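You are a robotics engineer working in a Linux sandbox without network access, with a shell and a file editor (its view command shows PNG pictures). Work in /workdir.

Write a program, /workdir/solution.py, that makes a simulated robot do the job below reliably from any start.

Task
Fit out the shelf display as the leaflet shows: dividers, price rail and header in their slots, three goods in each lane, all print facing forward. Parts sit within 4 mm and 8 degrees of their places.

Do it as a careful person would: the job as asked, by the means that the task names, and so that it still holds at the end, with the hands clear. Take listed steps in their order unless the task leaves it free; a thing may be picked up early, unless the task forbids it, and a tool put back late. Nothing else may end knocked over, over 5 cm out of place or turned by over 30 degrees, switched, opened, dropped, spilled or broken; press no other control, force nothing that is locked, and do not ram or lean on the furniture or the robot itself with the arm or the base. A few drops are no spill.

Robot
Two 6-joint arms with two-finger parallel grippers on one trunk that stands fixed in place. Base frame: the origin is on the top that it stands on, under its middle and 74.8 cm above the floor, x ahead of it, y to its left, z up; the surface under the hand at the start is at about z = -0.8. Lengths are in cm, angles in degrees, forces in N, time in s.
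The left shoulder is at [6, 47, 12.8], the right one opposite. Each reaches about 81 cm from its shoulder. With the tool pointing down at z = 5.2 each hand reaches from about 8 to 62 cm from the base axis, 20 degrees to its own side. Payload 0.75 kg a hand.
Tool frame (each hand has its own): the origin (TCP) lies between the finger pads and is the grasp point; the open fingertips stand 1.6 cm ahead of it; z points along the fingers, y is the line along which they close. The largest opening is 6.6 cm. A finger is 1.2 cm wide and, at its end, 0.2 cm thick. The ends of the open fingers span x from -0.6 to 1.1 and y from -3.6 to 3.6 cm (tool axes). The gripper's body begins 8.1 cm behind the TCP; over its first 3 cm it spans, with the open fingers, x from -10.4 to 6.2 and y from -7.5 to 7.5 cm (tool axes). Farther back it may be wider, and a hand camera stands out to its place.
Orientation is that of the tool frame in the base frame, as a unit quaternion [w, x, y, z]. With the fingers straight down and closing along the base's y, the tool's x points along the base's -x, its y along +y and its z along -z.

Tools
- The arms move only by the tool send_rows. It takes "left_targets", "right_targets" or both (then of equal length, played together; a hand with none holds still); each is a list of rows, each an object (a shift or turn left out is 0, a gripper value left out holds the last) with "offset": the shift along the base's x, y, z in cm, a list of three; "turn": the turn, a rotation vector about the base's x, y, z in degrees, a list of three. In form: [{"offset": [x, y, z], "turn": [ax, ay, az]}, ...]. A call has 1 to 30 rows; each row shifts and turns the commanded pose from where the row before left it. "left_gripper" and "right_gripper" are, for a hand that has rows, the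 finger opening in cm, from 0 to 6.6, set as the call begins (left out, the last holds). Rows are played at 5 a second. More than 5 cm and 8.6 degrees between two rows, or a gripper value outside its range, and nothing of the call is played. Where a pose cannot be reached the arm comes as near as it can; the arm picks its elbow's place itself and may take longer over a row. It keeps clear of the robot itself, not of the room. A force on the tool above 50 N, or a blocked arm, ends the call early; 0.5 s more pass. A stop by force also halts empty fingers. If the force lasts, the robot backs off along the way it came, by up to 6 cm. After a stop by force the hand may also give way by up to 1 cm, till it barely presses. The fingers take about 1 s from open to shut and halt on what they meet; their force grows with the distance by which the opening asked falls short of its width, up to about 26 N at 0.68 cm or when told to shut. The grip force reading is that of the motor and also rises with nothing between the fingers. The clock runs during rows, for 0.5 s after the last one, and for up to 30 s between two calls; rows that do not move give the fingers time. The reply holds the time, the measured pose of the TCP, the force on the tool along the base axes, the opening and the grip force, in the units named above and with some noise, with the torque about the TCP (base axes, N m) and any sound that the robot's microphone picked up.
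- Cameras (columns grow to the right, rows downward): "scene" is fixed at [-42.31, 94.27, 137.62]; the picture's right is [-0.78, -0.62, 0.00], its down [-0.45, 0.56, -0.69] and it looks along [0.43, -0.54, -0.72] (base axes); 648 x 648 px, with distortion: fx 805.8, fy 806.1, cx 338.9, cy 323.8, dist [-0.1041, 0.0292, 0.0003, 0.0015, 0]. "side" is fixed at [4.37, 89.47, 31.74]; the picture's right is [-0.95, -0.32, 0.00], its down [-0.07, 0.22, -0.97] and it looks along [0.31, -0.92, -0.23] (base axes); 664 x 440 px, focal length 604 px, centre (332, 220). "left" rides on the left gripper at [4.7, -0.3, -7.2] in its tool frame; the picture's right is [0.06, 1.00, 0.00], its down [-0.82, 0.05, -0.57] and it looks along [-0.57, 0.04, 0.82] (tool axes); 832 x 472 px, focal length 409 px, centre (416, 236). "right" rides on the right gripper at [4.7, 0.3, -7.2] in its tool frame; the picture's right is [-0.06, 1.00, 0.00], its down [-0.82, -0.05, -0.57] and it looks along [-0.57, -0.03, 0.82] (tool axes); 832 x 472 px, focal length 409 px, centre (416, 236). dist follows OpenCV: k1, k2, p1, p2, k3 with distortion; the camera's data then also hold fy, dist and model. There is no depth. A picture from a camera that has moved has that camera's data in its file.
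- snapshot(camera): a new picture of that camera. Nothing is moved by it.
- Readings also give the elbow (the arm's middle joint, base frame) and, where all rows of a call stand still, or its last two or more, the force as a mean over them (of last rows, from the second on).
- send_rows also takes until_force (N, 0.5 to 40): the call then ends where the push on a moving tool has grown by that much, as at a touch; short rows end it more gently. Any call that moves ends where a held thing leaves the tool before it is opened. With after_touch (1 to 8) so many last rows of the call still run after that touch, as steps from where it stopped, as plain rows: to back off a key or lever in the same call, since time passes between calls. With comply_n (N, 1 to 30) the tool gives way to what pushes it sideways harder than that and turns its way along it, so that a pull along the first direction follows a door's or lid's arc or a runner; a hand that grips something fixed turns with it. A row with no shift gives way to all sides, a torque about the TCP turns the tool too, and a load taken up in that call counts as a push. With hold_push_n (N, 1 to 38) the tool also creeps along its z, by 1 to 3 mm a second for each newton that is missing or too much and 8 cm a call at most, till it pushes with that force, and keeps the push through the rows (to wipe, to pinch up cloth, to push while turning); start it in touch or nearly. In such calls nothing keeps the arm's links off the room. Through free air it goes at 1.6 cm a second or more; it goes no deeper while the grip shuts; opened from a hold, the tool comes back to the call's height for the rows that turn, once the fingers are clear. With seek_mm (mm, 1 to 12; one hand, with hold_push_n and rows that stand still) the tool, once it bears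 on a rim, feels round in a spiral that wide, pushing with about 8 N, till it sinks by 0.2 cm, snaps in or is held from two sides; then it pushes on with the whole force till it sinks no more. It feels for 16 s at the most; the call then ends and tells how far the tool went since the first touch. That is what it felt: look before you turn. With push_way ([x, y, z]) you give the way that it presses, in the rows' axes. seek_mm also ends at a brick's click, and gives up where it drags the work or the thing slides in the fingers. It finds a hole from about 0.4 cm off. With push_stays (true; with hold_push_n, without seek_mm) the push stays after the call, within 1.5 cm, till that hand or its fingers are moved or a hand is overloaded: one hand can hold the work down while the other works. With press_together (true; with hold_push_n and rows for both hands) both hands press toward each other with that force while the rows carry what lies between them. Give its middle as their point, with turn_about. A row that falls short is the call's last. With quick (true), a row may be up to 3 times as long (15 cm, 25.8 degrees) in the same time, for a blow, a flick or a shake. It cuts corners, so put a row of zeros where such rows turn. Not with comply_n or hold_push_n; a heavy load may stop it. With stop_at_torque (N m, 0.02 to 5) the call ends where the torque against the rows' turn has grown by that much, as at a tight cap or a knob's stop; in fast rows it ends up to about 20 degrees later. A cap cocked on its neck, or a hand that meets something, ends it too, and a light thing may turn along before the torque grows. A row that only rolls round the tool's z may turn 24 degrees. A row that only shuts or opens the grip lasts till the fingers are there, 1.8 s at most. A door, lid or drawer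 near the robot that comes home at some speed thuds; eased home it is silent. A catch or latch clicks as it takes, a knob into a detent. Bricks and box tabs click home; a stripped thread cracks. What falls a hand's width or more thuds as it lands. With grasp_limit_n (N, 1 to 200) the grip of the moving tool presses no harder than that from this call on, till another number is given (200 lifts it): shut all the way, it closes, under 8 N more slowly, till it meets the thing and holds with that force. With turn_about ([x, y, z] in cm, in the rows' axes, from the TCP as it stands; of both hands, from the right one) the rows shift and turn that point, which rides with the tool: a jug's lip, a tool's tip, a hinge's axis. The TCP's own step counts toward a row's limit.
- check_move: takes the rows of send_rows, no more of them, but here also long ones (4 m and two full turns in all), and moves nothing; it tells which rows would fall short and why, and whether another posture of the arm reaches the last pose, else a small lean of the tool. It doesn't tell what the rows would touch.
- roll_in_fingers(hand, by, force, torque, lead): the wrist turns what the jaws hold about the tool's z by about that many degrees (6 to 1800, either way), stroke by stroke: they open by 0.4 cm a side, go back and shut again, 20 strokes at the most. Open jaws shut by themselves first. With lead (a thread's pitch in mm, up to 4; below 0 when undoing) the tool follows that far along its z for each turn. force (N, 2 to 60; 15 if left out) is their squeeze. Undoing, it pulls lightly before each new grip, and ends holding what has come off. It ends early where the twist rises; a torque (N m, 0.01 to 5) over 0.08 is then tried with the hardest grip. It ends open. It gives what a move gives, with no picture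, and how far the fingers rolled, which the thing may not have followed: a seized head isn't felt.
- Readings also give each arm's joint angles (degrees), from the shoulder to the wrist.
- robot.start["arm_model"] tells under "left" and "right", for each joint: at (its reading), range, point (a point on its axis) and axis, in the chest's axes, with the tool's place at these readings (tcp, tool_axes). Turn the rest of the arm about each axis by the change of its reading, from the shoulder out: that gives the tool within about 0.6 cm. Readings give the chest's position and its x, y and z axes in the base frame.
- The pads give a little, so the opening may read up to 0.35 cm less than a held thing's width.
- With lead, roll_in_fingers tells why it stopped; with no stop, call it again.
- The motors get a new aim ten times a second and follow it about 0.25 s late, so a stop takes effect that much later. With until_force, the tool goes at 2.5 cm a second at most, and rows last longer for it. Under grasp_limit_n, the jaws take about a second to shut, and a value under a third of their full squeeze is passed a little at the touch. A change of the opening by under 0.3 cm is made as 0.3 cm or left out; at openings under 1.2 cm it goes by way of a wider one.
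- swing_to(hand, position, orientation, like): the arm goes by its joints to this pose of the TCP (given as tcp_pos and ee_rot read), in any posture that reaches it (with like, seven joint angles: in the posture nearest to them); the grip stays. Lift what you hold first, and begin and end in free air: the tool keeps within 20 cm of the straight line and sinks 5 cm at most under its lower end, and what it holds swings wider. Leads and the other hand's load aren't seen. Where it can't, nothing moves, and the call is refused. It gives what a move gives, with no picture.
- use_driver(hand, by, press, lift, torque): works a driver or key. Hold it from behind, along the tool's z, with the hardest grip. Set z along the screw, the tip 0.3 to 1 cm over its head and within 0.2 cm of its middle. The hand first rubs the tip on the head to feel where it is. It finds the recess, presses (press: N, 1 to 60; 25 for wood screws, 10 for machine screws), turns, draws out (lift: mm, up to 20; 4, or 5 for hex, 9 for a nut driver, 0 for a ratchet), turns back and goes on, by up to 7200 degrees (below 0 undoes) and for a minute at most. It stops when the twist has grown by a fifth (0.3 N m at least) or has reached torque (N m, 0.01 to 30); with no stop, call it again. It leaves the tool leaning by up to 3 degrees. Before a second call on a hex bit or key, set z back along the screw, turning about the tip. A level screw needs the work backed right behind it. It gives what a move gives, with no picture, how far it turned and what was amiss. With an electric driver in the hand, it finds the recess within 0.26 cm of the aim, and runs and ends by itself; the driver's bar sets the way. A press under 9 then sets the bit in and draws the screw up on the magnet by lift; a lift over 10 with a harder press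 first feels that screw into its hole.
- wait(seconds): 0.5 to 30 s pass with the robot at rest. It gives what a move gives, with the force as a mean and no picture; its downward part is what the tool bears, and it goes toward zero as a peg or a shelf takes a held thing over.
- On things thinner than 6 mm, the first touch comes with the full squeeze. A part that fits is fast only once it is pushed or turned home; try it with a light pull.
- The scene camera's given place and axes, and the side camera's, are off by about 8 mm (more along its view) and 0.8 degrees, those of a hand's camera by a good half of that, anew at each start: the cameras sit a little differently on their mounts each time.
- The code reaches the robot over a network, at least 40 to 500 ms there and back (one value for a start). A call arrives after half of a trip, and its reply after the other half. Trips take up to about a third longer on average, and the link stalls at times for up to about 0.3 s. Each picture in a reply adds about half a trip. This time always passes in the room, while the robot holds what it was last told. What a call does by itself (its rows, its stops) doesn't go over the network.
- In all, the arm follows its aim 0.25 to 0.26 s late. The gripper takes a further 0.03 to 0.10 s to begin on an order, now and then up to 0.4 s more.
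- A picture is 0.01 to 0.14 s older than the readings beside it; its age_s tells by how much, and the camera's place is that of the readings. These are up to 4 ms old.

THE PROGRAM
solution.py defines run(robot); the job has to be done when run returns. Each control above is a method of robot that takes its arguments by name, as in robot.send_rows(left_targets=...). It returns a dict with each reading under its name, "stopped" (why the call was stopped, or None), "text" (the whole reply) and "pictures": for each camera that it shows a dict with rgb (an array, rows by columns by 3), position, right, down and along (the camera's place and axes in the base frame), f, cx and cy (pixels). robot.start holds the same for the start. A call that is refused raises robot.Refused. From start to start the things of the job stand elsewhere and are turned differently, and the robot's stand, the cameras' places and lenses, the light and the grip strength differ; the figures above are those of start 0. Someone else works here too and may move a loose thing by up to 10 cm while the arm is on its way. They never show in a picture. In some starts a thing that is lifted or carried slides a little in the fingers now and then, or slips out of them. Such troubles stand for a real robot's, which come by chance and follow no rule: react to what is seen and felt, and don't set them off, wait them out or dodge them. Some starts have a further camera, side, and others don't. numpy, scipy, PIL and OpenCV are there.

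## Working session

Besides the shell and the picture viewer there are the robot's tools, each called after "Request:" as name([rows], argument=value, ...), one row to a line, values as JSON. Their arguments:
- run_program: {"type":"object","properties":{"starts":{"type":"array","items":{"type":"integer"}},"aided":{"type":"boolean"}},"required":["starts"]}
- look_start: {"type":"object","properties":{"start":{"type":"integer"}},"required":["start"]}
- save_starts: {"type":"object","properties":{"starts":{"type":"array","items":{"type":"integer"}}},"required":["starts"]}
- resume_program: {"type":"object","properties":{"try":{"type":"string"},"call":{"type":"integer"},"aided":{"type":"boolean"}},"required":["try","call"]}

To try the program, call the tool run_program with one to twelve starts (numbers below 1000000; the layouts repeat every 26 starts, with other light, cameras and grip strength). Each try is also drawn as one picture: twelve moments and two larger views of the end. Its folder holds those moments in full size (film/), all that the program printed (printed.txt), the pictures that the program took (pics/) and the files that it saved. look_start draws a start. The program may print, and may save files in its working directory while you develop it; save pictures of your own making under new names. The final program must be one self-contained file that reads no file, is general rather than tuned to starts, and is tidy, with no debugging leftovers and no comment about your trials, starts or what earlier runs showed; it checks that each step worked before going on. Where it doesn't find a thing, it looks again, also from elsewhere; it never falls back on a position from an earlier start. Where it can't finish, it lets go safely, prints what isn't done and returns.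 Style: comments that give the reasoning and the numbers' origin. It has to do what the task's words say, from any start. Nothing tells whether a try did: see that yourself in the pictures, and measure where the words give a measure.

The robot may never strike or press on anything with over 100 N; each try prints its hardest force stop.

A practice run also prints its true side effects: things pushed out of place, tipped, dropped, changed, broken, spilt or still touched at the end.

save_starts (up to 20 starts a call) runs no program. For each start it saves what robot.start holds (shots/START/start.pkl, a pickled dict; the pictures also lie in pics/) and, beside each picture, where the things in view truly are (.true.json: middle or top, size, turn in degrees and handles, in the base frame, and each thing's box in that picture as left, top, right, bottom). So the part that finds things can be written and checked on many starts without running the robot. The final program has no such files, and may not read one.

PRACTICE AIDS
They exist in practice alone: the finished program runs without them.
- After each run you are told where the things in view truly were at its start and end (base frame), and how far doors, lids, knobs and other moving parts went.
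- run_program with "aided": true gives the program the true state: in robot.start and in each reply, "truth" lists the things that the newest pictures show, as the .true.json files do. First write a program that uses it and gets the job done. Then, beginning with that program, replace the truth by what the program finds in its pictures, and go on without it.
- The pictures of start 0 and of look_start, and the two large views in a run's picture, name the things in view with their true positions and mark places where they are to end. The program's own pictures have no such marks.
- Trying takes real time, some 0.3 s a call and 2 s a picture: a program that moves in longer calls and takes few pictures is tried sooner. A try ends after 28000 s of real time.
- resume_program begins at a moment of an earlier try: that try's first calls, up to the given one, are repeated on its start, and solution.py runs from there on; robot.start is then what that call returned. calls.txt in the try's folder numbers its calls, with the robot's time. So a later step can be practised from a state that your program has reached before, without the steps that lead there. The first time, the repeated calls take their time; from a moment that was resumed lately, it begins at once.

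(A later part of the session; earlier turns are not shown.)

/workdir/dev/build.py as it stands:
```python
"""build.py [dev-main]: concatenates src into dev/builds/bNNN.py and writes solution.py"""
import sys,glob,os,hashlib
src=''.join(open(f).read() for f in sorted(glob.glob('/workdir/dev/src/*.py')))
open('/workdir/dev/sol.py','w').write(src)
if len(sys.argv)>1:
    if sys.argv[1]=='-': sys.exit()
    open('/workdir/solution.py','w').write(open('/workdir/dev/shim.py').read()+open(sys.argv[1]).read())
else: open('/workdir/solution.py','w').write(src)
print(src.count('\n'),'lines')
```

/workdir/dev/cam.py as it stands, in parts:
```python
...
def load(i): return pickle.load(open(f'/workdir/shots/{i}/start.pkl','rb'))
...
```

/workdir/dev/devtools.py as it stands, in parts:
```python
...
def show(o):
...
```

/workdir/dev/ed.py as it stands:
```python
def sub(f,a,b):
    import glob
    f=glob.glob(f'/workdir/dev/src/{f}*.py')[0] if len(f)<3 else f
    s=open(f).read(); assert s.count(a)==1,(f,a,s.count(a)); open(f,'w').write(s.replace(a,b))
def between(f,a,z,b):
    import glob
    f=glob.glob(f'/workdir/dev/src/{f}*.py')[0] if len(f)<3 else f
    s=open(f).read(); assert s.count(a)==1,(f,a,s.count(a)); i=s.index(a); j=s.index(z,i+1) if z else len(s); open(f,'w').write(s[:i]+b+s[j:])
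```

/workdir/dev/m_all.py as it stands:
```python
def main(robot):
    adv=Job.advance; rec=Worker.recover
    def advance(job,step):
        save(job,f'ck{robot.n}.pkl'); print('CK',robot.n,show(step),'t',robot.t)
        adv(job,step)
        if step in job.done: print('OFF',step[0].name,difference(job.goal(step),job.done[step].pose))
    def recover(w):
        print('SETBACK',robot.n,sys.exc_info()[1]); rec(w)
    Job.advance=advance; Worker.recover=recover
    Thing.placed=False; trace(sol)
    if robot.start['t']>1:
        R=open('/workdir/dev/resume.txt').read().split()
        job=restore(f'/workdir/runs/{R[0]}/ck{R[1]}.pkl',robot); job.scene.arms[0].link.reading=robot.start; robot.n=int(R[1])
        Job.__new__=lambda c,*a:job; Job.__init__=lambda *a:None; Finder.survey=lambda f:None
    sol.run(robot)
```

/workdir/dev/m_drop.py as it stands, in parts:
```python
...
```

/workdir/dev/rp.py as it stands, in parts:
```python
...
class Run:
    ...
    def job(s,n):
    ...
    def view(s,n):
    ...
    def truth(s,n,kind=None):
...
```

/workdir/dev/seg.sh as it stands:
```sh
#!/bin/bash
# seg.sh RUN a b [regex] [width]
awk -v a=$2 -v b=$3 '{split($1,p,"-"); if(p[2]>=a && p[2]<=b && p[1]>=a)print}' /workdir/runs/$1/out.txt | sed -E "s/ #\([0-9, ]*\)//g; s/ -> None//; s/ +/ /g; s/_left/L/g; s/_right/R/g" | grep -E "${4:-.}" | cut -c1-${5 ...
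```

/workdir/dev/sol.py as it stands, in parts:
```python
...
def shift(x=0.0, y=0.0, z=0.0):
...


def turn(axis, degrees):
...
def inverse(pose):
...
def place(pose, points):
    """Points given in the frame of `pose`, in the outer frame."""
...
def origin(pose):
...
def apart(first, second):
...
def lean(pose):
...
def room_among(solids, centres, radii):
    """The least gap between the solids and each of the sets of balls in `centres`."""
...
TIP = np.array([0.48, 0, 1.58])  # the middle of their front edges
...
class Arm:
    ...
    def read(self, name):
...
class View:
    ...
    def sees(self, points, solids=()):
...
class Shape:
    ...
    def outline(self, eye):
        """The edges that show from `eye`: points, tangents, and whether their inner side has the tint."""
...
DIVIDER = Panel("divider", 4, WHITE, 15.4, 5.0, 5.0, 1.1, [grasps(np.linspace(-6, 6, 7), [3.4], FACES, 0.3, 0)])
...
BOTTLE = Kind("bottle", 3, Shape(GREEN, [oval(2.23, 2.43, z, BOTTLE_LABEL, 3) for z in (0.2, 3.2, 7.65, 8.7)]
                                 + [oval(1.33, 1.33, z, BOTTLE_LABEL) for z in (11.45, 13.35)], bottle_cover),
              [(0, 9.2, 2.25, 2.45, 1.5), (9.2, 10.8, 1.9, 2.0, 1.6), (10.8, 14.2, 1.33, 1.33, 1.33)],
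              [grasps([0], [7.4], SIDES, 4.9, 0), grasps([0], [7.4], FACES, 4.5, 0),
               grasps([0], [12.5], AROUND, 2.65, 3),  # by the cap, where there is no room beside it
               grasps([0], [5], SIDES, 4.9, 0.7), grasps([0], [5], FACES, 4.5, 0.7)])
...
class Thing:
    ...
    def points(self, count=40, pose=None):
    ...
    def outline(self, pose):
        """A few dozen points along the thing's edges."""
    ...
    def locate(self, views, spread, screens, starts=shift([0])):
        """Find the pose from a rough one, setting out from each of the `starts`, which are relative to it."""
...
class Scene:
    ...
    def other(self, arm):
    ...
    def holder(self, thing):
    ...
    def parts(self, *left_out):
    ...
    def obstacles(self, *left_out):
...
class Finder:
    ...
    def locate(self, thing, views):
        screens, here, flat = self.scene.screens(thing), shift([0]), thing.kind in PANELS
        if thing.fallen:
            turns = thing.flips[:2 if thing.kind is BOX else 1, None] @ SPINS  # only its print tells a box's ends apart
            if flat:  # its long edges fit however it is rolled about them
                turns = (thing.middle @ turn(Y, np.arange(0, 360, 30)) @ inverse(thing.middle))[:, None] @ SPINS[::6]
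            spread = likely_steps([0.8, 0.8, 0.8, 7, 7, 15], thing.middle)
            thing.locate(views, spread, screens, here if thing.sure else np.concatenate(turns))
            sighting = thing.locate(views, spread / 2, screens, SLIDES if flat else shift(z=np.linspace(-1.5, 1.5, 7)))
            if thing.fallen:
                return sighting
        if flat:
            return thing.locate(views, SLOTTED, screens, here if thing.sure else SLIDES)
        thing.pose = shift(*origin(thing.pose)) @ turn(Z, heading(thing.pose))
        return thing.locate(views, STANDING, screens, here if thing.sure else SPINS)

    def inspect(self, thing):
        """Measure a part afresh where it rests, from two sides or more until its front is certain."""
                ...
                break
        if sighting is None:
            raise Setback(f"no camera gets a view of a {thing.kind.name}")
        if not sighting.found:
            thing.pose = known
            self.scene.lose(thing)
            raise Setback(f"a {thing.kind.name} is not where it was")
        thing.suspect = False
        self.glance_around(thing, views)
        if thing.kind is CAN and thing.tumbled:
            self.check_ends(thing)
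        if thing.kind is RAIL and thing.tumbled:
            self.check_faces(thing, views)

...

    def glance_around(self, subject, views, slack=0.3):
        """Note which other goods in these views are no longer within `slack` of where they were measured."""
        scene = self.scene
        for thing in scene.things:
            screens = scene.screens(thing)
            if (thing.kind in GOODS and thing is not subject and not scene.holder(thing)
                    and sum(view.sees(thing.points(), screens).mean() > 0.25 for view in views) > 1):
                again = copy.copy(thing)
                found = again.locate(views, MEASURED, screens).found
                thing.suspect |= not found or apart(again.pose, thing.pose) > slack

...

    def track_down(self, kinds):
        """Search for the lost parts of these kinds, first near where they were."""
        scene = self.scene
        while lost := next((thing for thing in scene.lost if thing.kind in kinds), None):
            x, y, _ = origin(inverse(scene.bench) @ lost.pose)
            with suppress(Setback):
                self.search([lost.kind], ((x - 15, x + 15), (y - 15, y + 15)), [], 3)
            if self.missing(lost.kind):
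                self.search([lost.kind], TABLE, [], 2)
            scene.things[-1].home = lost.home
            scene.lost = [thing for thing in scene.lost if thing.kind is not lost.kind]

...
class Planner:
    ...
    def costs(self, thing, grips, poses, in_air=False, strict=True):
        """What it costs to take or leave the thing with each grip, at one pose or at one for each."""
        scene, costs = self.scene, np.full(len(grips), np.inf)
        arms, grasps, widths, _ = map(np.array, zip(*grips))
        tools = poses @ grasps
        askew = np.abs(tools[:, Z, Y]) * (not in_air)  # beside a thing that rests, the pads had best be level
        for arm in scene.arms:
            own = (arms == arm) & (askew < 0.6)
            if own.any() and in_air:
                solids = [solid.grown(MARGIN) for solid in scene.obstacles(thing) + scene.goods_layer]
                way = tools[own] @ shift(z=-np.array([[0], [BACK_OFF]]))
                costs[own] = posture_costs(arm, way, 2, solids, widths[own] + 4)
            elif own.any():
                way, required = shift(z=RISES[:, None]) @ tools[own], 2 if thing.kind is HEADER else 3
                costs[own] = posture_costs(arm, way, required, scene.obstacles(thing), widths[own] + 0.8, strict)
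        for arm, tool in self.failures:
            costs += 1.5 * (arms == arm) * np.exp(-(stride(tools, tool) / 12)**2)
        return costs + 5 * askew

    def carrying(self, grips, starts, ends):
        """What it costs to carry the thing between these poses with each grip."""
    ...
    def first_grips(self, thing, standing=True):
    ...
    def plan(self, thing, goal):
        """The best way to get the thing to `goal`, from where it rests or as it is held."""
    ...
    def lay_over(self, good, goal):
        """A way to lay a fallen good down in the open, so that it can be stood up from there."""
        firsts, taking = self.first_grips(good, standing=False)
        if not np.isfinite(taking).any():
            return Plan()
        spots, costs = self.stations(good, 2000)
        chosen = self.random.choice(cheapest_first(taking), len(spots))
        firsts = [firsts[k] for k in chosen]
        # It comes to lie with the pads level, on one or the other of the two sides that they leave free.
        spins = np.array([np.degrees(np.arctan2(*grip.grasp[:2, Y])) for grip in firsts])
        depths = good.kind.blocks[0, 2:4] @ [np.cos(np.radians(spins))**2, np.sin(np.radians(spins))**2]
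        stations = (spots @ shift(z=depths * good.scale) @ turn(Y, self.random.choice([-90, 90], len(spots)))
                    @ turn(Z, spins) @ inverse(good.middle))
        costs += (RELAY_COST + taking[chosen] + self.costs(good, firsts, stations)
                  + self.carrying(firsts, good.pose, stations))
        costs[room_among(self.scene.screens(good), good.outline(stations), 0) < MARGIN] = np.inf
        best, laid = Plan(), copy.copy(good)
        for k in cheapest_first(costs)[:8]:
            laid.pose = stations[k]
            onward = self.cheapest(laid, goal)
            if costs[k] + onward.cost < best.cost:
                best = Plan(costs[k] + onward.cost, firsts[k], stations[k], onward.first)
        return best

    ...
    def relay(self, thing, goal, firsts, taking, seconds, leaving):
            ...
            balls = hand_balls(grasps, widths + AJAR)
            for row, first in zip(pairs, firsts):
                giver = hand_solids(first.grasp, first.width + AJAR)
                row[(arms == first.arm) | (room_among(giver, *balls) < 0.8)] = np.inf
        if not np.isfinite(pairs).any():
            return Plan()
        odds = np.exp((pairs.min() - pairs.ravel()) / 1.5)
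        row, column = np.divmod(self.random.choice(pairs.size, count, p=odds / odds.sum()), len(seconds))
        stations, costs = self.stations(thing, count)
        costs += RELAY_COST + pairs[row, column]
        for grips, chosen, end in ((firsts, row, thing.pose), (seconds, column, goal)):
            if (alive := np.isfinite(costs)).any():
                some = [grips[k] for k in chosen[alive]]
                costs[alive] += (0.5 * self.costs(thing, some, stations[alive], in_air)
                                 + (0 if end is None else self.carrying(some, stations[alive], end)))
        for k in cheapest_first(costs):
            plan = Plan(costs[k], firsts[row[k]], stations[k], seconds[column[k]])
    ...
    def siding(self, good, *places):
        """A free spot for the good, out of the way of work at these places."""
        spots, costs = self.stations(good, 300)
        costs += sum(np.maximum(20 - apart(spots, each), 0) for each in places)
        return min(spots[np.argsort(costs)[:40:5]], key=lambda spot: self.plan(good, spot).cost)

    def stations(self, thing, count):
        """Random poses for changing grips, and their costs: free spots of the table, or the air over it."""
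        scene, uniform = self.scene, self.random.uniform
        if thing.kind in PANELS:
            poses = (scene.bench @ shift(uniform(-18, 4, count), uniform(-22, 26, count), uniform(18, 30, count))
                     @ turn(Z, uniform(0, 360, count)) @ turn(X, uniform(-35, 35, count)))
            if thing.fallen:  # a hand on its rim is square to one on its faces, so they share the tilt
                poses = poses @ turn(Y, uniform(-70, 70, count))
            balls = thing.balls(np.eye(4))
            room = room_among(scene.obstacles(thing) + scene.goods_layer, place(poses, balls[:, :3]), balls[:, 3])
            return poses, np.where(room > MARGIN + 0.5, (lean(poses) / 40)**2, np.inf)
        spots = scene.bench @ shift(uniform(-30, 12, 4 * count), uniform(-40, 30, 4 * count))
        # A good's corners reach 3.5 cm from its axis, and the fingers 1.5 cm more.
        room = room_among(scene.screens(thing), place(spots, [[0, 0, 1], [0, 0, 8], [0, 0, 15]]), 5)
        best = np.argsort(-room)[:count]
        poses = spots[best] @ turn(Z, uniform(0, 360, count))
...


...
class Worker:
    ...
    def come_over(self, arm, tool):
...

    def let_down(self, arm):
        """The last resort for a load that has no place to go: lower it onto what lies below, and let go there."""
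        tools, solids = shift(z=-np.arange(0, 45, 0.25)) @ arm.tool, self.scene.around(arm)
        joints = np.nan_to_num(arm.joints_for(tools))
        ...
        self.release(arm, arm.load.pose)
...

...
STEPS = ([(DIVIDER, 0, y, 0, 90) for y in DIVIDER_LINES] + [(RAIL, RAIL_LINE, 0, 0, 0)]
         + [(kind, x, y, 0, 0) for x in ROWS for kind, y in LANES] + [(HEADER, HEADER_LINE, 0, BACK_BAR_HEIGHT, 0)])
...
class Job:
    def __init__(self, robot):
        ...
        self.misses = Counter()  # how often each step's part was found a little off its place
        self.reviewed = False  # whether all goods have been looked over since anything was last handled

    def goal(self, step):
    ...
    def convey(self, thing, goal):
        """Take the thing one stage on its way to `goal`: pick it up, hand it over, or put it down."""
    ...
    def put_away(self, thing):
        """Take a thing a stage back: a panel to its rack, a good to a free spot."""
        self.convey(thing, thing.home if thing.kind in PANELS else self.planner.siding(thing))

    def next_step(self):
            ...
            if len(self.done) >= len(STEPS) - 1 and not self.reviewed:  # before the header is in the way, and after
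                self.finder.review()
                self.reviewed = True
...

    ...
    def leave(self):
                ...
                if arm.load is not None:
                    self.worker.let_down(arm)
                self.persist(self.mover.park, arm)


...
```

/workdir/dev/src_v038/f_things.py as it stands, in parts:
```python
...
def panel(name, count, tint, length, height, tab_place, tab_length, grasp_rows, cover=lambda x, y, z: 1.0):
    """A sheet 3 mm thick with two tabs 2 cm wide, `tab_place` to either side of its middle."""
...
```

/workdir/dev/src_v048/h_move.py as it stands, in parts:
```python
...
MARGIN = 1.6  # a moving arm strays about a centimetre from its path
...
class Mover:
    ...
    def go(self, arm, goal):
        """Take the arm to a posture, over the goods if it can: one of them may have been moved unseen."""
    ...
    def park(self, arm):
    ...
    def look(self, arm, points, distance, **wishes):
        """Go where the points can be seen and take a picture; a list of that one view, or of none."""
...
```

```bash
cd /workdir/dev; sed -n '/def viewpoint(/,/def look(/p' src/h_move.py; sed -n '/def sees(/,/def colours\|def tinted/p' src/d_view.py | head -24; sed -n 8,62p src/f_things.py
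```

```text
    def viewpoint(self, arm, points, distance, elevation=(35, 85), azimuth=(0, 360), earlier=(), subject=None,
                  keep_off=(), haste=1.0):
        """The posture from which the camera best sees `points`, or None.

        The ranges say from where to look; directions other than those of the `earlier`
        views are preferred, and so is a short way there, the more the greater the `haste`.
        """
        count, centre = 4000, points.mean(0)
        # The last three ranges roll the camera and aim it a little aside, so that the points may clear the fingers.
        spread = [self.random.uniform(*limits, count)
                  for limits in (azimuth, elevation, distance, (0, 360), (-20, 0), (-12, 12))]
        cameras = (shift(*centre) @ turn(Z, spread[0]) @ turn(Y, -90 - spread[1]) @ shift(z=-spread[2])
                   @ turn(Z, spread[3]) @ turn(X, spread[4]) @ turn(Y, spread[5]))
        joints = arm.joints_for(cameras @ inverse(arm.mount), passes=0)
        usable = np.flatnonzero(joint_room(joints) > 3)[:600]
        cameras, joints = cameras[usable], joints[usable]
        area = cv2.erode(arm.lens.free_area(arm.mount, arm.gap).astype(np.uint8), np.ones((31, 31))) > 0
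        seen = arm.lens.within(area, arm.lens.project(cameras, points))
        seen &= in_sight(self.scene.screens(subject) + self.scene.other(arm).solids(), origin(cameras)[:, None], points)
        fresh = np.full(len(joints), 0.9)
        for view in earlier:
            fresh = np.minimum(fresh, norm(unit(origin(cameras) - centre) - unit(origin(view.pose) - centre), axis=-1))
        score = 2 * seen.mean(1) + fresh - haste * travel(arm.joints, joints) / 250
        if subject is not None and subject.kind in PANELS:  # edge-on, a sheet shows neither its ends nor its tabs
            score += 1.5 * np.minimum(np.abs(unit(origin(cameras) - centre) @ subject.pose[:3, X]), 0.45)
        order = [k for k in np.argsort(-score) if seen[k].mean() > 0.25]
        solids = [*self.scene.around(arm), *self.scene.goods_layer, *keep_off]
        for first in range(0, len(order), 40):
            some = joints[order[first:first + 40]]
            free = arm.room(some, solids, arm.gap) > MARGIN + 0.6
            if free.any():
                return some[free.argmax()]
        return None

    def snap(self, arm):
        picture = arm.link.robot.snapshot(camera=arm.side)["pictures"][arm.side]
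        return View(arm, picture, arm.gap, self.scene.other(arm).solids())

    def look(self, arm, points, distance, **wishes):
    def sees(self, points, solids=()):
        seen = self.lens.within(self.area, self.project(points))
        seen[seen] = in_sight([*solids, *self.in_front], origin(self.pose), points[seen])
        return seen

    def colours(self, pixels):

SAMPLES = 1200  # points on a skin, so some 4 mm apart on a good


def oval(half_x, half_y, z, label, power=2.0):
    """A level, rounded ring that has corners where a label ends, `label` degrees to either side of the front."""
    angles = np.radians(np.interp(np.arange(36), [0, 24, 36], [label - 180, 180 - label, 180 + label]))
    rays = np.c_[np.cos(angles), np.sin(angles)]
    return np.c_[rays / norm(rays / [half_x, half_y], power, axis=1, keepdims=True), np.full(36, z)]


class Shape:
    """A skin stretched over rings of corners, as samples of its faces and of its edges.

    `cover` tells, for a point of the skin, what share of it around there has the tint.
    """

    def __init__(self, tint, rings, cover):
        self.tint = tint
        count, corners = len(rings[0]), np.vstack(rings)
        faces = [[k * count + n % count for k, n in ((low, a), (low, a + 1), (low + 1, a + 1), (low + 1, a))]
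                 for low in range(len(rings) - 1) for a in range(count)]
        faces += [list(range(count))[::-1], list(range(len(corners) - count, len(corners)))]
        beside = {}
        for face in faces:
            middle = (corners[face].min(0) + corners[face].max(0)) / 2
            normal = unit(np.cross(corners[face], corners[np.roll(face, -1)]).sum(0))
            beside.update({side: (middle, normal) for side in zip(face, np.roll(face, -1))})
        # Each edge is listed once for either face: point, tangent, then normal and cover of its own and the other face.
        rows = []
        for a, b in beside:
            samples = int(norm((corners[b] - corners[a]) * [1, 1, 2]) / 0.45) + 1
            for row in along_edge(corners[b], corners[a], samples, 0.5 / samples):
                rows.append(np.concatenate([row, *([*normal, cover(*(0.98 * row[:3] + 0.02 * middle))]
                                                   for middle, normal in (beside[a, b], beside[b, a]))]))
        self.edges = np.array(rows)
        self.rim = self.edges[::len(rows) // 30, :3]
        # Of a white part that stands, only the lit top stands out.
        triangles = np.array([(middle, corners[a], corners[b]) for (a, b), (middle, normal) in beside.items()
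                              if tint != WHITE or normal[Z] > 0.9])
        areas = np.cross(triangles[:, 1] - triangles[:, 0], triangles[:, 2] - triangles[:, 0])
        random, total = np.random.default_rng(0), np.cumsum(norm(areas, axis=1))
        picks = random.permutation(np.searchsorted(total, np.linspace(0, total[-1], SAMPLES // 2)))
        points = np.einsum("nk,nkd->nd", random.dirichlet([1, 1, 1], len(picks)), triangles[picks])
        # Each sample has a twin opposite, so that front and back are told apart by the very same spots.
        self.points, self.normals = (np.hstack([half, half * [-1, -1, 1]]).reshape(-1, 3)
                                     for half in (points, unit(areas[picks])))
        self.cover = np.array([cover(*point) for point in self.points])

    def pierce(self, middles, radius):
        """Add the rims of small dark holes in the top."""
        rims = (shift(*middles.T)[:, None] @ turn(Z, np.arange(0, 360, 45)) @ shift(radius)).reshape(-1, 4, 4)
        self.edges = np.vstack([self.edges, *([*origin(rim), *rim[:3, Y], 0, 0, 1, 0, 0, 0, -1, 0] for rim in rims)])

    def outline(self, eye):
```

```bash
cd /workdir/dev; cat > e41.py <<'EOF'
from ed import *
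sub('j','''        for arm in scene.arms:
            own = (arms == arm) & (askew < 0.6)
''','''        # Whatever else stands between the fingertips would be pinched and lifted too.
        span = place(tools, TIP + np.multiply.outer(widths, np.linspace([0, -0.5, 0], [0, 0.5, 0], 9)))
        usable = (askew < 0.6) & (room_among(scene.parts(thing), span, 0.2) > 0)
        for arm in scene.arms:
            own = usable & (arms == arm)
''')
EOF
PYTHONPATH=. python3 e41.py; python3 build.py -; cat > t61.py <<'EOF'
from rp import *
import time
R=Run('049_start3'); j=R.job(568); S=j.scene
b=[t for t in S.things if t.kind is BOTTLE and t.fallen][0]; print(show(b))
st=[s for s in STEPS if s not in j.done][0]
for k in range(3):
    t=time.time(); p=j.planner.plan(b,j.goal(st)); print(show(p),time.time()-t)
f,c=j.planner.first_grips(b,False); print(np.isfinite(c).sum()); 
for k in np.argsort(c)[:5]: print(c[k],show(f[k]))
EOF
OPENBLAS_NUM_THREADS=1 python3 t61.py
```

```text
bottle<23.37 10.80 8.01 h90.7 l112.1>
[18.070,[left,<0.00 0.75 2.09 h-90.0 l80.0>,4.667,3.423],<19.64 10.67 2.32 h-108.4 l90.0>,[left,<-0.00 0.31 5.90 h-90.0 l130.0>,4.667,0.062]] 3.6531224250793457
[18.330,[left,<0.00 0.70 2.22 h-90.0 l90.0>,4.667,3.423],<9.61 28.54 2.32 h-5.7 l90.0>,[left,<-0.00 0.43 5.84 h-90.0 l120.0>,4.667,0.062]] 3.650885581970215
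[18.067,[left,<-0.00 0.54 1.30 h90.0 l70.0>,4.667,3.423],<6.88 17.09 2.32 h92.0 l90.0>,[left,<-0.00 0.31 5.90 h-90.0 l130.0>,4.667,0.062]] 3.5732104778289795
66
4.146698462326139 [left,<0.00 0.78 1.96 h-90.0 l70.0>,4.667,3.423]
4.171646661527182 [left,<0.00 0.75 2.09 h-90.0 l80.0>,4.667,3.423]
4.2370682178428165 [left,<0.00 0.78 1.82 h-90.0 l60.0>,4.667,3.423]
4.286036330465427 [left,<0.00 0.70 2.22 h-90.0 l90.0>,4.667,3.423]
4.541707515480818 [left,<-0.00 0.54 1.30 h90.0 l70.0>,4.667,3.423]
```

```bash
cd /workdir/dev; cat > e42.py <<'EOF'
from ed import *
between('i','    def glance_around(self','    def track_down','''    def glance_at(self, things, views, slack):
        """Note which of the things these views no longer show, and which goods have moved by more than `slack`."""
        for thing in things:
            screens = self.scene.screens(thing)
            in_view = sum(view.sees(thing.points(), screens).mean() > 0.25 for view in views) > 1
            if in_view and not self.scene.holder(thing):
                again = copy.copy(thing)
                found = again.locate(views, MEASURED, screens).found
                thing.suspect |= not found or thing.kind in GOODS and apart(again.pose, thing.pose) > slack

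    def review(self):
        """Look over all that is in the display once more, from both sides."""
        scene, views = self.scene, []
        things = [thing for thing in scene.things if thing.placed]
        tops = np.array([origin(thing.pose @ shift(z=thing.kind.height * thing.scale + 0.2)) for thing in things])
        for arm in scene.arms:
            self.mover.park(scene.other(arm))
            for _ in range(2):
                views += self.mover.look(arm, tops, (22, 38), elevation=(40, 75), earlier=views)
        self.glance_at(things, views, 0.15)

''')
sub('i','''        self.glance_around(thing, views)
''','''        self.glance_at([good for good in self.scene.things if good.kind in GOODS and good is not thing], views, 0.3)
''')
sub('i','''        if flat:
            return thing.locate(views, SLOTTED''','''        if thing.kind is DIVIDER and thing.placed:  # deep between the goods, it can be told to be there but not measured
            thing = copy.copy(thing)
        if flat:
            return thing.locate(views, SLOTTED''')
sub('j','''    def stations(self, thing, count):
        """Random poses for changing grips, and their costs: free spots of the table, or the air over it."""
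        scene, uniform = self.scene, self.random.uniform
        if thing.kind in PANELS:
            poses = (scene.bench @ shift(uniform(-18, 4, count), uniform(-22, 26, count), uniform(18, 30, count))
                     @ turn(Z, uniform(0, 360, count)) @ turn(X, uniform(-35, 35, count)))
            if thing.fallen:  # a hand on its rim is square to one on its faces, so they share the tilt
                poses = poses @ turn(Y, uniform(-70, 70, count))
            balls = thing.balls(np.eye(4))
            room = room_among(scene.obstacles(thing) + scene.goods_layer, place(poses, balls[:, :3]), balls[:, 3])
            return poses, np.where(room > MARGIN + 0.5, (lean(poses) / 40)**2, np.inf)
        spots =''','''    def clearing(self, load):
        """A pose of the upright hand from which the load can be lowered onto a free spot, however it hangs."""
        (spots, costs), (grips, _) = self.free_spots(load, 300), self.first_grips(load)
        hanging = turn(Y, 180) @ inverse(grips[0].grasp)
        poses, grips = spots @ shift(z=2 - load.outline(hanging)[:, Z].min()) @ hanging, grips * len(spots)
        costs += self.costs(load, grips, poses) + self.carrying(grips, load.pose, poses)
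        return poses[costs.argmin()] @ grips[0].grasp

    def meeting_places(self, panel, count):
        """Random poses in the air at which the panel may change hands, and their costs."""
        scene, uniform = self.scene, self.random.uniform
        poses = (scene.bench @ shift(uniform(-18, 4, count), uniform(-22, 26, count), uniform(18, 30, count))
                 @ turn(Z, uniform(0, 360, count)) @ turn(X, uniform(-35, 35, count)))
        if panel.fallen:  # a hand on its rim is square to one on its faces, so they share the tilt
            poses = poses @ turn(Y, uniform(-70, 70, count))
        balls = panel.balls(np.eye(4))
        room = room_among(scene.obstacles(panel) + scene.goods_layer, place(poses, balls[:, :3]), balls[:, 3])
        return poses, np.where(room > MARGIN + 0.5, (lean(poses) / 40)**2, np.inf)

    def free_spots(self, thing, count):
        """Random poses on the table that have room for the thing, and their costs."""
        scene, uniform = self.scene, self.random.uniform
        spots =''')
sub('j','spots, costs = self.stations(good, 2000)','spots, costs = self.free_spots(good, 2000)')
sub('j','spots, costs = self.stations(good, 300)','spots, costs = self.free_spots(good, 300)')
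sub('j','stations, costs = self.stations(thing, count)','stations, costs = self.meeting_places(thing, count) if in_air else self.free_spots(thing, count)')
sub('k','''    def let_down(self, arm):
        """The last resort for a load that has no place to go: lower it onto what lies below, and let go there."""
''','''    def let_down(self, arm, clearing):
        """The last resort for a load that can't be put anywhere as it is held: lower it till it rests, and let go."""
        with suppress(Setback):
            self.come_over(arm, clearing)
''')
sub('l','''        self.convey(thing, thing.home if thing.kind in PANELS else self.planner.siding(thing))
''','''        goal, arm = thing.home if thing.kind in PANELS else self.planner.siding(thing), self.scene.holder(thing)
        if arm is None or any(np.isfinite(self.planner.plan(thing, goal).cost) for _ in range(3)):
            self.convey(thing, goal)
        else:
            self.worker.let_down(arm, self.planner.clearing(thing))
''')
sub('l','self.worker.let_down(arm)\n','self.worker.let_down(arm, self.planner.clearing(arm.load))\n')
EOF
PYTHONPATH=. python3 e42.py; grep -n "stations(\|glance_around" src/*.py devtools.py; awk 'length>120{print FILENAME": "FNR}' src/*.py; sed -n '/def go(/,/def viewpoint/p' src/h_move.py; grep -n "def trace" -A25 devtools.py | cut -c1-260
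```

```text
devtools.py:76:                if not(name=='Thing.fit' and sys._getframe(1).f_code.co_name=='locate') and not(name in('Finder.catch_up','Finder.glance_around','Planner.blocker') and n==R.n and out=='None') and not(name=='Mover.snap' and d and sys._getframe(1).f_code.co_name=='look') and not(name=='Mover.park' and n==R.n): print(f'{n:4d}-{R.n:<4d}'+' '*d,name.split('.')[-1],head,'->',out,'(%.1fs)'%(time.process_time()-t) if time.process_time()-t>.5 else '')
src/i_find.py: 179
    def go(self, arm, goal):
        """Take the arm to a posture, over the goods if it can: one of them may have been moved unseen."""
        scene, other = self.scene, self.scene.other(arm)

        def hindrances():
            # The robot stops an arm short of itself by its own reckoning; after a stop, give it a wider berth.
            berth = 0 if arm.aim_known else self.random.uniform(0, 3)
            return scene.around(arm) + [solid.grown(berth) for solid in scene.robot + other.solids() if berth]

        above = arm.room(np.array([arm.joints, goal]), scene.goods_layer, arm.gap, arm.load_balls).min() > 0.8
        route = self.route(arm, goal, hindrances() + scene.goods_layer * int(above))
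        if route is None and other.load is None and travel(goal, PARKED[arm.side]) > 0:
            self.park(other)
        route = route or self.route(arm, goal, scene.around(arm))
        if route is None:
            raise Setback(f"the {arm.side} arm finds no free way")
        for joints in route:
            arm.sweep(joints, 3.0 if arm.load is None else 2.2)

    def park(self, arm):
        if travel(arm.joints, PARKED[arm.side]) > 3:
            self.go(arm, PARKED[arm.side])

    def make_room(self, arm, tools):
        """Send the other arm away if it is near where this one is going to work."""
        other = self.scene.other(arm)
        if other.load is None and arm.room(arm.joints_for(tools), other.solids(), WIDEST, arm.load_balls).min() < FAR:
            self.park(other)

    def viewpoint(self, arm, points, distance, elevation=(35, 85), azimuth=(0, 360), earlier=(), subject=None,
66:def trace(sol,skip=('Mover.waypoints','Mover.route','Mover.viewpoint','Mover.go','Mover.make_room','Finder.missing','Finder.idle_arms','Finder.look','Finder.locate','Planner.costs','Planner.stations','Planner.carrying','Planner.relay','Job.goal','Worker.ove
67-    def wrap(name,f):
68-        if hasattr(f,'traced'): return f
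69-        def g(*a,**k):
70-            R=Recorder.me; t=time.process_time(); n=R.n; d=DEPTH[0]; DEPTH[0]+=1
71-            head=' '.join(show(x) for x in a if not type(x).__name__ in('Mover','Finder','Planner','Worker','Job','Calibration'))
72-            try: r=f(*a,**k); out=show(r)+(' '+show(a[0].pose) if name[:5]=='Thing' else ''); return r
73-            except BaseException as e: out='!! '+repr(e); raise
74-            finally:
75-                DEPTH[0]-=1
76-                if not(name=='Thing.fit' and sys._getframe(1).f_code.co_name=='locate') and not(name in('Finder.catch_up','Finder.glance_around','Planner.blocker') and n==R.n and out=='None') and not(name=='Mover.snap' and d and sys._getframe(1).f_code.co_n
77-        g.traced=True; return g
78-    for c in ('Mover','Finder','Planner','Worker','Job'):
79-        C=getattr(sol,c,None)
80-        for k,f in list(vars(C).items()) if C else []:
81-            if callable(f) and not k.startswith('_') and f'{c}.{k}' not in skip and not isinstance(f,staticmethod): setattr(C,k,wrap(f'{c}.{k}',f))
82-    sol.Thing.fit=wrap('Thing.fit',sol.Thing.fit); sol.Thing.locate=wrap('Thing.locate',sol.Thing.locate); sol.Calibration.solve=wrap('Calibration.solve',sol.Calibration.solve); sol.sight_leaflet=wrap('sight_leaflet',sol.sight_leaflet)
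83-def compare(scene,robot):
84-    import sol
85-    T={}
86-    for n,name,a,r in robot.log:
87-        for t in r.get('truth') or []: T[(t['name'],tuple(np.round(t['centre'])))]=t
88-    for u in scene.things:
89-        C=[t for t in T.values() if NAMES.get(t['name'])==u.kind.name]
90-        if C:
91-            t=min(C,key=lambda t:np.linalg.norm(np.subtract(t['centre'][:2],sol.origin(u.pose)[:2])))
```

```bash
cd /workdir/dev; cat > e43.py <<'EOF'
from ed import *
sub('i','''    def review(self):
        """Look over all that is in the display once more, from both sides."""
        scene, views = self.scene, []
        things = [thing for thing in scene.things if thing.placed]
''','''    def review(self, things):
        """Look over the things in the display once more, from both sides."""
        scene, views = self.scene, []
''')
sub('i','''            self.mover.park(scene.other(arm))
''','''            with suppress(Setback):
                self.mover.park(scene.other(arm))
''')
sub('i','# deep between the goods, it can be told to be there but not measured','# between the goods it can be seen, but not measured')
sub('l','self.finder.review()','self.finder.review(self.done.values())')
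sub('l','# whether all goods have been looked over','# whether the display has been looked over')
EOF
PYTHONPATH=. python3 e43.py; sed -i "s/'Planner.stations'/'Planner.free_spots','Planner.meeting_places','Planner.grips','Planner.first_grips','Planner.cheapest'/; s/Finder.glance_around'/Finder.glance_at','Finder.track_down'/" devtools.py
cat > m_rev.py <<'EOF'
exec(open('/workdir/dev/m_drop.py').read().replace('\ndef main(','\ndef main1('))
def main(robot):
    rev=Finder.review
    def review(f,things):
        rev(f,things); S=f.scene
        print('SUSPECTS',[show(t) for t in S.things if t.suspect])
        if len(things)==15:
            for t in [t for t in S.things if t.kind is DIVIDER]:
                S.lose=lambda t:print('WOULD LOSE',show(t))
                try: f.inspect(t)
                except Setback as e: print('DIVCHECK',e)
                finally: del S.lose
    Finder.review=review
    main1(robot)
EOF
python3 build.py m_all.py; echo "049_start20 519" > resume.txt; awk 'length>120{print FILENAME": "FNR}' src/*.py
```

```text
2473 lines
```

Request:
resume_program(try="049_start20", call=519, aided=true)

```text
start 20: the program ran to its end; ended at 3378 s after 590 calls; force stops 0; side effects: none; picture: runs/050_start20/film.png
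truly, at the start (base frame, cm): shelf divider middle [26.3, 29.8, 2.7], turned -3.0 degrees; shelf divider middle [26.1, 26.0, 2.7], turned -3.0 degrees; shelf divider middle [26.0, 22.2, 2.7], turned -3.0 degrees; shelf divider middle [25.8, 18.3, 2.7], turned -3.0 degrees; price rail middle [38.8, 23.4, 1.7], turned -93.0 degrees; header board middle [43.3, 23.2, 9.4], turned -93.0 degrees; dish soap bottle middle [46.6, -52.8, 6.1], turned 104.0 degrees; dish soap bottle middle [15.2, -31.8, 6.1], turned -54.0 degrees; dish soap bottle middle [37.0, -32.6, 6.1], turned -136.0 degrees; scouring powder can middle [15.5, -11.2, 5.1], turned -115.0 degrees; scouring powder can middle [20.0, -23.6, 5.1], turned 52.0 degrees; scouring powder can middle [46.2, -42.9, 5.1], turned 43.0 degrees; soap pad box middle [38.0, -20.2, 4.1], turned -9.0 degrees; soap pad box middle [30.5, -20.4, 4.1], turned 2.0 degrees; soap pad box middle [26.8, -37.2, 4.1], turned -124.0 degrees; leaflet middle [54.3, -13.2, 13.2], turned -91.0 degrees
truly, at the end (base frame, cm): shelf divider middle [30.6, 4.2, 2.7], turned -3.0 degrees; shelf divider middle [30.0, -8.1, 2.7], turned -3.0 degrees; shelf divider middle [30.3, -2.1, 2.7], turned -3.0 degrees; shelf divider middle [29.7, -14.8, 2.7], turned -3.0 degrees; price rail middle [22.4, -4.8, 1.7], turned -93.0 degrees; header board middle [43.3, 23.2, 9.4], turned -93.0 degrees; dish soap bottle middle [46.6, -52.8, 6.1], turned 104.0 degrees; dish soap bottle middle [15.2, -31.8, 6.1], turned -54.0 degrees; dish soap bottle middle [15.1, 5.9, 1.5], turned 46.0 degrees; scouring powder can middle [12.0, -8.3, 5.1], turned -21.0 degrees; scouring powder can middle [19.0, -23.7, 5.1], turned 64.0 degrees; scouring powder can middle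 [46.2, -42.9, 5.1], turned 43.0 degrees; soap pad box middle [21.7, -19.7, 4.1], turned 50.0 degrees; soap pad box middle [35.0, -11.6, 5.6], turned -92.0 degrees; soap pad box middle [26.8, -37.2, 4.1], turned -124.0 degrees; leaflet middle [54.3, -13.2, 13.2], turned -91.0 degrees
```

```bash
cd /workdir/dev; python3 jd.py 050 | cut -c1-160; bash seg.sh 050_start20 519 1200 " (pick|set_down|let_down|nudge|search) " 175 | head -50
```

```text
== 050_start20 FAIL  ['calls 1109']
    SB a bottle has moved [568, 617, 675, 816] 6
    SB the fingers found no hold on a bottle [589, 647, 797, 845] 6
    SB the bottle has swivelled in the fingers [969, 1046] 
    SB something holds the left hand up [1062, 1077, 1092] 
    SB the left arm stopped: stopped in row 10 (left hand): the hel [1100] 
    note 1100 heard: thud 1
    note 1100  (left hand): the held thing left the tool 1
 519-526 let_down right <34.85 -27.46 11.20 h180.0 l180.0> 
 531-540 pick box<33.86 -27.00 -0.78 h67.3 l0.0> [right,<0.35 0.00 7.67 h0.0 l180.0>,4.964,0.000] 
 540-553 set_down right <34.40 -11.66 0.71 h-2.4 l0.0> (1.1s)
 563-568 pick bottle<29.61 -6.50 9.03 h87.2 l122.6> [right,<0.54 -0.31 12.40 h150.0 l100.0>,2.530,12.250] -> !! Setback('a bottle has moved') 
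 578-589 pick bottle<29.68 -6.21 9.19 h92.0 l122.6> [right,<0.65 -0.38 11.71 h-30.0 l100.0>,2.530,12.250] -> !! Setback('the fingers found no hold on a bottle') 
 610-617 pick bottle<29.77 -4.90 9.55 h82.1 l115.9> [right,<0.75 -0.00 1.94 h-180.0 l80.0>,4.677,3.423] -> !! Setback('a bottle has moved') 
 636-647 pick bottle<29.74 -6.28 9.51 h135.7 l121.6> [right,<0.38 -0.65 11.71 h-60.0 l100.0>,2.530,12.250] -> !! Setback('the fingers found no hold on a bottle') 
 671-675 pick bottle<30.14 -4.93 9.44 h141.4 l115.1> [left,<-0.00 -0.05 0.94 h-90.0 l30.0>,4.296,3.423] -> !! Setback('a bottle has moved') (0.6s)
 693-705 pick can<15.18 -11.36 -0.72 h-24.7 l0.0> [right,<0.33 0.33 9.89 h45.0 l170.0>,4.582,0.000] 
 705-723 set_down right <30.90 -28.07 -0.82 h92.9 l0.0> (1.5s)
 751-762 pick can<31.19 -28.08 -0.72 h92.7 l0.0> [right,<0.17 -0.30 9.96 h0.0 l180.0>,4.582,0.000] 
 762-775 set_down right <11.59 -8.42 -0.82 h69.3 l0.0> (1.4s)
 787-797 pick bottle<29.79 -6.61 9.04 h81.0 l122.5> [right,<0.54 -0.00 12.50 h180.0 l110.0>,2.530,12.250] -> !! Setback('the fingers found no hold on a bottle') 
 812-816 pick bottle<29.80 -6.34 9.13 h89.9 l122.0> [right,<0.52 -0.14 12.50 h165.0 l110.0>,2.530,12.250] -> !! Setback('a bottle has moved') 
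 832-845 pick bottle<29.99 -6.68 8.96 h85.7 l122.4> [right,<0.63 -0.00 12.40 h180.0 l100.0>,2.530,12.250] -> !! Setback('the fingers found no hold on a bottle') 
 860-868 pick bottle<30.00 -6.62 8.94 h85.2 l122.4> [right,<0.72 -0.19 11.71 h-15.0 l100.0>,2.530,12.250] -> !! Setback('the fingers found no hold on a bottle') 
 887-894 pick bottle<30.37 -4.90 9.46 h151.1 l115.1> [right,<-0.00 -0.43 1.07 h-90.0 l60.0>,4.296,3.423] -> !! Setback('a bottle has moved') 
 907-913 pick bottle<30.09 -4.95 9.58 h140.8 l115.8> [right,<0.00 -0.78 1.81 h90.0 l70.0>,4.296,3.423] -> !! Setback('a bottle has moved') 
 926-936 pick bottle<30.21 -5.00 9.50 h140.9 l116.2> [right,<0.38 -0.65 11.71 h-60.0 l100.0>,2.530,12.250] -> !! Setback('the fingers found no hold on a bottle') 
 950-963 pick bottle<30.19 -5.09 9.63 h74.0 l118.1> [right,<0.43 -0.00 1.07 h0.0 l60.0>,4.677,3.423] (1.2s)
 963-969 set_down right <-3.56 -15.63 1.33 h-177.6 l90.0> -> !! Setback('the bottle has swivelled in the fingers') (12.4s)
 972-977 let_down right <5.08 -18.28 12.52 h0.0 l180.0> 
 982-996 pick bottle<4.98 -17.72 9.71 h149.9 l173.1> [right,<-0.72 -0.00 3.70 h0.0 l40.0>,4.677,0.423] (1.2s)
 996-1017 set_down right <12.22 8.82 1.33 h134.7 l90.0> (3.9s)
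1021-1038 pick bottle<11.16 9.98 1.34 h131.9 l87.2> [left,<-0.31 0.00 5.49 h0.0 l130.0>,4.677,0.062] (1.3s)
1038-1046 set_down left <13.18 2.21 -0.82 h-109.0 l0.0> -> !! Setback('the bottle has swivelled in the fingers') (1.2s)
1047-1062 set_down left <34.93 0.93 0.71 h-2.4 l0.0> -> !! Setback('something holds the left hand up') (2.4s)
1065-1077 set_down left <11.44 9.09 -0.82 h-50.1 l0.0> -> !! Setback('something holds the left hand up') (2.4s)
1080-1092 set_down left <6.61 12.77 -0.82 h-23.2 l0.0> -> !! Setback('something holds the left hand up') (2.4s)
1095-1100 set_down left <8.48 11.42 -0.82 h-36.3 l0.0> -> !! Setback('the left arm stopped: stopped in row 10 (left hand): the held thing left the tool; the commanded pose is 
```

```bash
cd /workdir/dev; python3 - <<'EOF'
from rp import *
R=Run('050_start20')
last=None
for n in sorted(R.log):
    for t in R.truth(n,'bottle'):
        if t['centre'][1]>-28:
            k=(tuple(np.round(np.array(t['centre'])/3,0)),round(t['tilt']/6))
            if k!=last and (n<990 or n>1036): print(n,np.round(t['centre'],1),t['tilt'],t['yaw'],end=' | '); last=k
print()
print([n for n in R.log if R.log[n][0]=='snapshot' and 553<n<620])
EOF
bash seg.sh 050_start20 553 620 "locate bottle|fit|last_look" 190 | head -24;  bash seg.sh 050_start20 1030 1062 "locate bottle|fit|last_look| put " 190 | head -30
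```

```text
520 [29.9 -8.5  7.8] 58 178.0 | 938 [30.  -7.7  8. ] 68 -178.0 | 939 [30.1 -8.5  7.8] 58 174.0 | 959 [30.  -8.3 11.1] 38 172.0 | 960 [29.9 -8.5 20.2] 37 172.0 | 964 [ 19.5 -24.9  21.7] 21 -170.0 | 965 [  8.7 -20.9  16.3] 29 -111.0 | 966 [ -0.5 -15.3  15.7] 21 -96.0 | 968 [ -0.5 -15.3  15.7] 20 -96.0 | 971 [ -0.5 -15.4  19.6] 20 -97.0 | 972 [ -0.5 -15.4  23.6] 20 -96.0 | 973 [  6.3 -17.2  18.7] 10 -54.0 | 974 [  6.5 -17.1   8. ] 9 -54.0 | 975 [  5.1 -18.1   6.2] 5 -53.0 | 976 [  5.6 -17.8   6.1] 0 -53.0 | 1037 [ 9.4 13.2 16.9] 91 -137.0 | 1040 [ 9.3 13.5 22.5] 92 -137.0 | 1041 [10.8  8.4 19.3] 154 -49.0 | 1042 [15.2  5.6 21.7] 177 -22.0 | 1043 [13.9  2.1 18.9] 178 -22.0 | 1048 [37.4  9.1 31.3] 178 57.0 | 1049 [39.  10.  33.2] 176 63.0 | 1050 [32.6  0.8 17.6] 177 85.0 | 1054 [32.9  0.9 10.7] 175 85.0 | 1058 [34.6  0.5  9.7] 175 85.0 | 1064 [35.1  0.4 11.3] 174 84.0 | 1065 [35.1  0.6 18.4] 174 84.0 | 1066 [14.3  6.2 20.8] 175 37.0 | 1067 [12.3  8.7 18.1] 175 38.0 | 1071 [12.   8.7  9.5] 175 37.0 | 1076 [12.4  8.5  6.4] 175 37.0 | 1077 [12.7  7.8  6.1] 179 38.0 | 1079 [12.7  7.5 10.2] 178 39.0 | 1080 [12.8  7.9 20.2] 179 38.0 | 1081 [10.6 10.8 22. ] 178 39.0 | 1082 [ 7.5 12.4 19.7] 174 65.0 | 1086 [ 6.9 12.7  8.5] 175 65.0 | 1090 [ 7.  12.7  7. ] 179 65.0 | 1092 [ 7.5 12.4  6.1] 175 64.0 | 1094 [ 7.3 12.4 10. ] 175 64.0 | 1095 [ 7.6 12.6 18. ] 175 64.0 | 1100 [15.2  6.   1.5] 90 46.0 | 
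[556, 559, 561, 563, 568, 572, 574, 576, 578, 584, 595, 598, 600, 604, 606, 608, 610, 617]
 559-559 locate bottle<29.61 -6.84 8.72 h83.6 l119.6> [556R,559R] [33] -> [0.319,0.360,-0.005,True] <29.62 -6.78 8.61 h83.6 l119.6> 
 563-563 locate bottle<29.61 -6.84 8.72 h83.6 l119.6> [561R,563R] [33] -> [0.374,0.500,0.025,True] <29.61 -6.97 8.83 h88.3 l123.6> 
 563-563 locate bottle<29.61 -6.97 8.83 h88.3 l123.6> [561R,563R] [33] -> [0.369,0.553,0.023,True] <29.61 -6.50 9.03 h87.2 l122.6> 
 568-568 fit bottle<29.61 -6.50 9.03 h87.2 l122.6> [568R] [33] -> 0.127 <29.57 -6.47 8.97 h87.1 l122.6> 
 567-568 last_look right bottle<29.61 -6.50 9.03 h87.2 l122.6> -> !! Setback('a bottle has moved') 
 574-574 locate bottle<29.61 -6.50 9.03 h87.2 l122.6> [572R,574R] [33] -> [0.380,0.542,0.036,True] <29.63 -6.83 8.89 h93.1 l123.7> 
 574-574 locate bottle<29.63 -6.83 8.89 h93.1 l123.7> [572R,574R] [33] -> [0.371,0.583,0.021,True] <29.68 -6.21 9.19 h92.0 l122.6> 
 578-578 locate bottle<15.01 -31.88 -0.71 h36.5 l0.0> [576R,578R] [33] -> [0.485,0.590,0.036,True] <15.05 -31.82 -0.73 h36.5 l0.0> 
 584-584 fit bottle<29.68 -6.21 9.19 h92.0 l122.6> [584R] [33] -> 0.252 <29.44 -6.12 9.06 h91.9 l122.6> 
 583-584 last_look right bottle<29.68 -6.21 9.19 h92.0 l122.6> 
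 598-598 locate bottle<15.01 -31.88 -0.71 h36.5 l0.0> [595R,598R] [33] -> [0.523,0.664,0.025,True] <15.09 -31.89 -0.69 h36.6 l0.0> 
 604-604 locate bottle<29.44 -6.12 9.06 h91.9 l122.6> [600R,604R] [33] -> [0.366,0.486,0.022,True] <29.70 -6.88 9.01 h81.6 l122.7> 
 604-604 locate bottle<29.70 -6.88 9.01 h81.6 l122.7> [600R,604R] [33] -> [0.350,0.578,-0.015,True] <29.85 -5.10 10.01 h80.0 l120.7> 
 604-604 locate bottle<29.44 -6.12 9.06 h91.9 l122.6> [600R,604R] [33] -> [0.355,0.600,0.021,True] <29.85 -5.14 10.07 h138.4 l120.7> (0.6s)
 604-604 locate bottle<29.85 -5.14 10.07 h138.4 l120.7> [600R,604R] [33] -> [0.365,0.594,0.020,True] <29.91 -5.07 9.95 h137.4 l119.3> 
 606-606 locate bottle<29.44 -6.12 9.06 h91.9 l122.6> [600R,604R,606R] [33] -> [0.335,0.568,0.004,True] <29.94 -5.03 9.85 h138.1 l118.3> (0.9s)
 606-606 locate bottle<29.94 -5.03 9.85 h138.1 l118.3> [600R,604R,606R] [33] -> [0.340,0.574,0.007,True] <29.92 -4.96 9.68 h139.2 l116.5> (0.5s)
 608-608 locate bottle<29.44 -6.12 9.06 h91.9 l122.6> [600R,604R,606R,608R] [33] -> [0.317,0.545,0.002,True] <29.92 -4.98 9.75 h140.4 l117.7> (1.3s)
 608-608 locate bottle<29.92 -4.98 9.75 h140.4 l117.7> [600R,604R,606R,608R] [33] -> [0.323,0.542,-0.003,True] <29.95 -4.91 9.54 h139.6 l115.9> (0.7s)
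 610-610 locate bottle<29.44 -6.12 9.06 h91.9 l122.6> [600R,604R,606R,608R,610R] [33] -> [0.353,0.538,0.010,True] <29.79 -4.91 9.63 h78.7 l116.4> (1.6s)
 610-610 locate bottle<29.79 -4.91 9.63 h78.7 l116.4> [600R,604R,606R,608R,610R] [33] -> [0.352,0.539,0.011,True] <29.77 -4.90 9.55 h82.1 l115.9> (0.9s)
 617-617 fit bottle<29.77 -4.90 9.55 h82.1 l115.9> [617R] [33] -> 0.187 <29.89 -5.03 9.78 h82.2 l115.9> 
 616-617 last_look right bottle<29.77 -4.90 9.55 h82.1 l115.9> -> !! Setback('a bottle has moved') 
1038-1038 locate bottle<11.30 10.36 16.72 h132.5 l86.2> [1035L,1038R] [33] -> [0.316,0.055,0.174,False] <11.33 10.34 16.67 h132.6 l86.3> 
1038-1038 locate bottle<11.30 10.36 16.72 h132.5 l86.2> [1035L,1038R] [33] -> [0.317,0.058,0.170,False] <11.36 10.33 16.82 h132.6 l87.7> 
1038-1038 locate bottle<11.30 10.36 16.72 h132.5 l86.2> [1035L,1038R] [33] -> [0.286,0.086,0.134,False] <11.13 10.44 18.48 h132.3 l100.1> (0.6s)
1046-1046 locate bottle<13.48 1.98 15.13 h-109.1 l1.5> [1044L,1046R] [33] -> [0.327,0.387,0.062,False] <13.52 2.12 16.24 h-109.0 l1.5> 
1046-1046 locate bottle<13.48 1.98 15.13 h-109.1 l1.5> [1044L,1046R] [33] -> [0.409,0.378,0.041,True] <13.57 2.29 16.66 h-109.0 l5.7> 
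1046-1046 locate bottle<13.48 1.98 15.13 h-109.1 l1.5> [1044L,1046R] [33] -> [0.284,0.595,-0.011,True] <12.25 -1.14 20.24 h-110.8 l82.7> (0.6s)
1053-1053 locate bottle<32.24 0.87 15.40 h-2.4 l0.5> [1051L,1053R] [33] -> [0.324,0.215,0.052,False] <32.13 0.92 14.76 h-2.5 l0.7> 
1053-1053 locate bottle<32.24 0.87 15.40 h-2.4 l0.5> [1051L,1053R] [33] -> [0.326,0.208,0.053,False] <32.00 0.94 14.76 h-2.5 l1.4> 
1053-1053 locate bottle<32.24 0.87 15.40 h-2.4 l0.5> [1051L,1053R] [33] -> [0.336,0.225,0.065,True] <31.82 0.98 14.82 h-2.3 l2.3> (0.5s)
1057-1057 locate bottle<32.14 1.03 7.85 h-2.5 l0.4> [1056R,1057L] [33] -> [0.272,0.214,0.064,False] <32.13 1.11 7.82 h-2.5 l0.2> 
1057-1057 locate bottle<32.14 1.03 7.85 h-2.5 l0.4> [1056R,1057L] [33] -> [0.274,0.220,0.068,False] <32.15 1.12 7.84 h-2.5 l0.2> 
1057-1057 locate bottle<32.14 1.03 7.85 h-2.5 l0.4> [1056R,1057L] [33] -> [0.291,0.212,0.067,False] <32.35 1.09 8.29 h-2.6 l1.8> (0.5s)
1057-1059 put left <33.93 1.05 6.51 h-2.4 l0.0> 0.200 
1059-1062 put left <34.33 1.03 4.21 h-2.4 l0.0> -> !! Setback('something holds the left hand up') 
```

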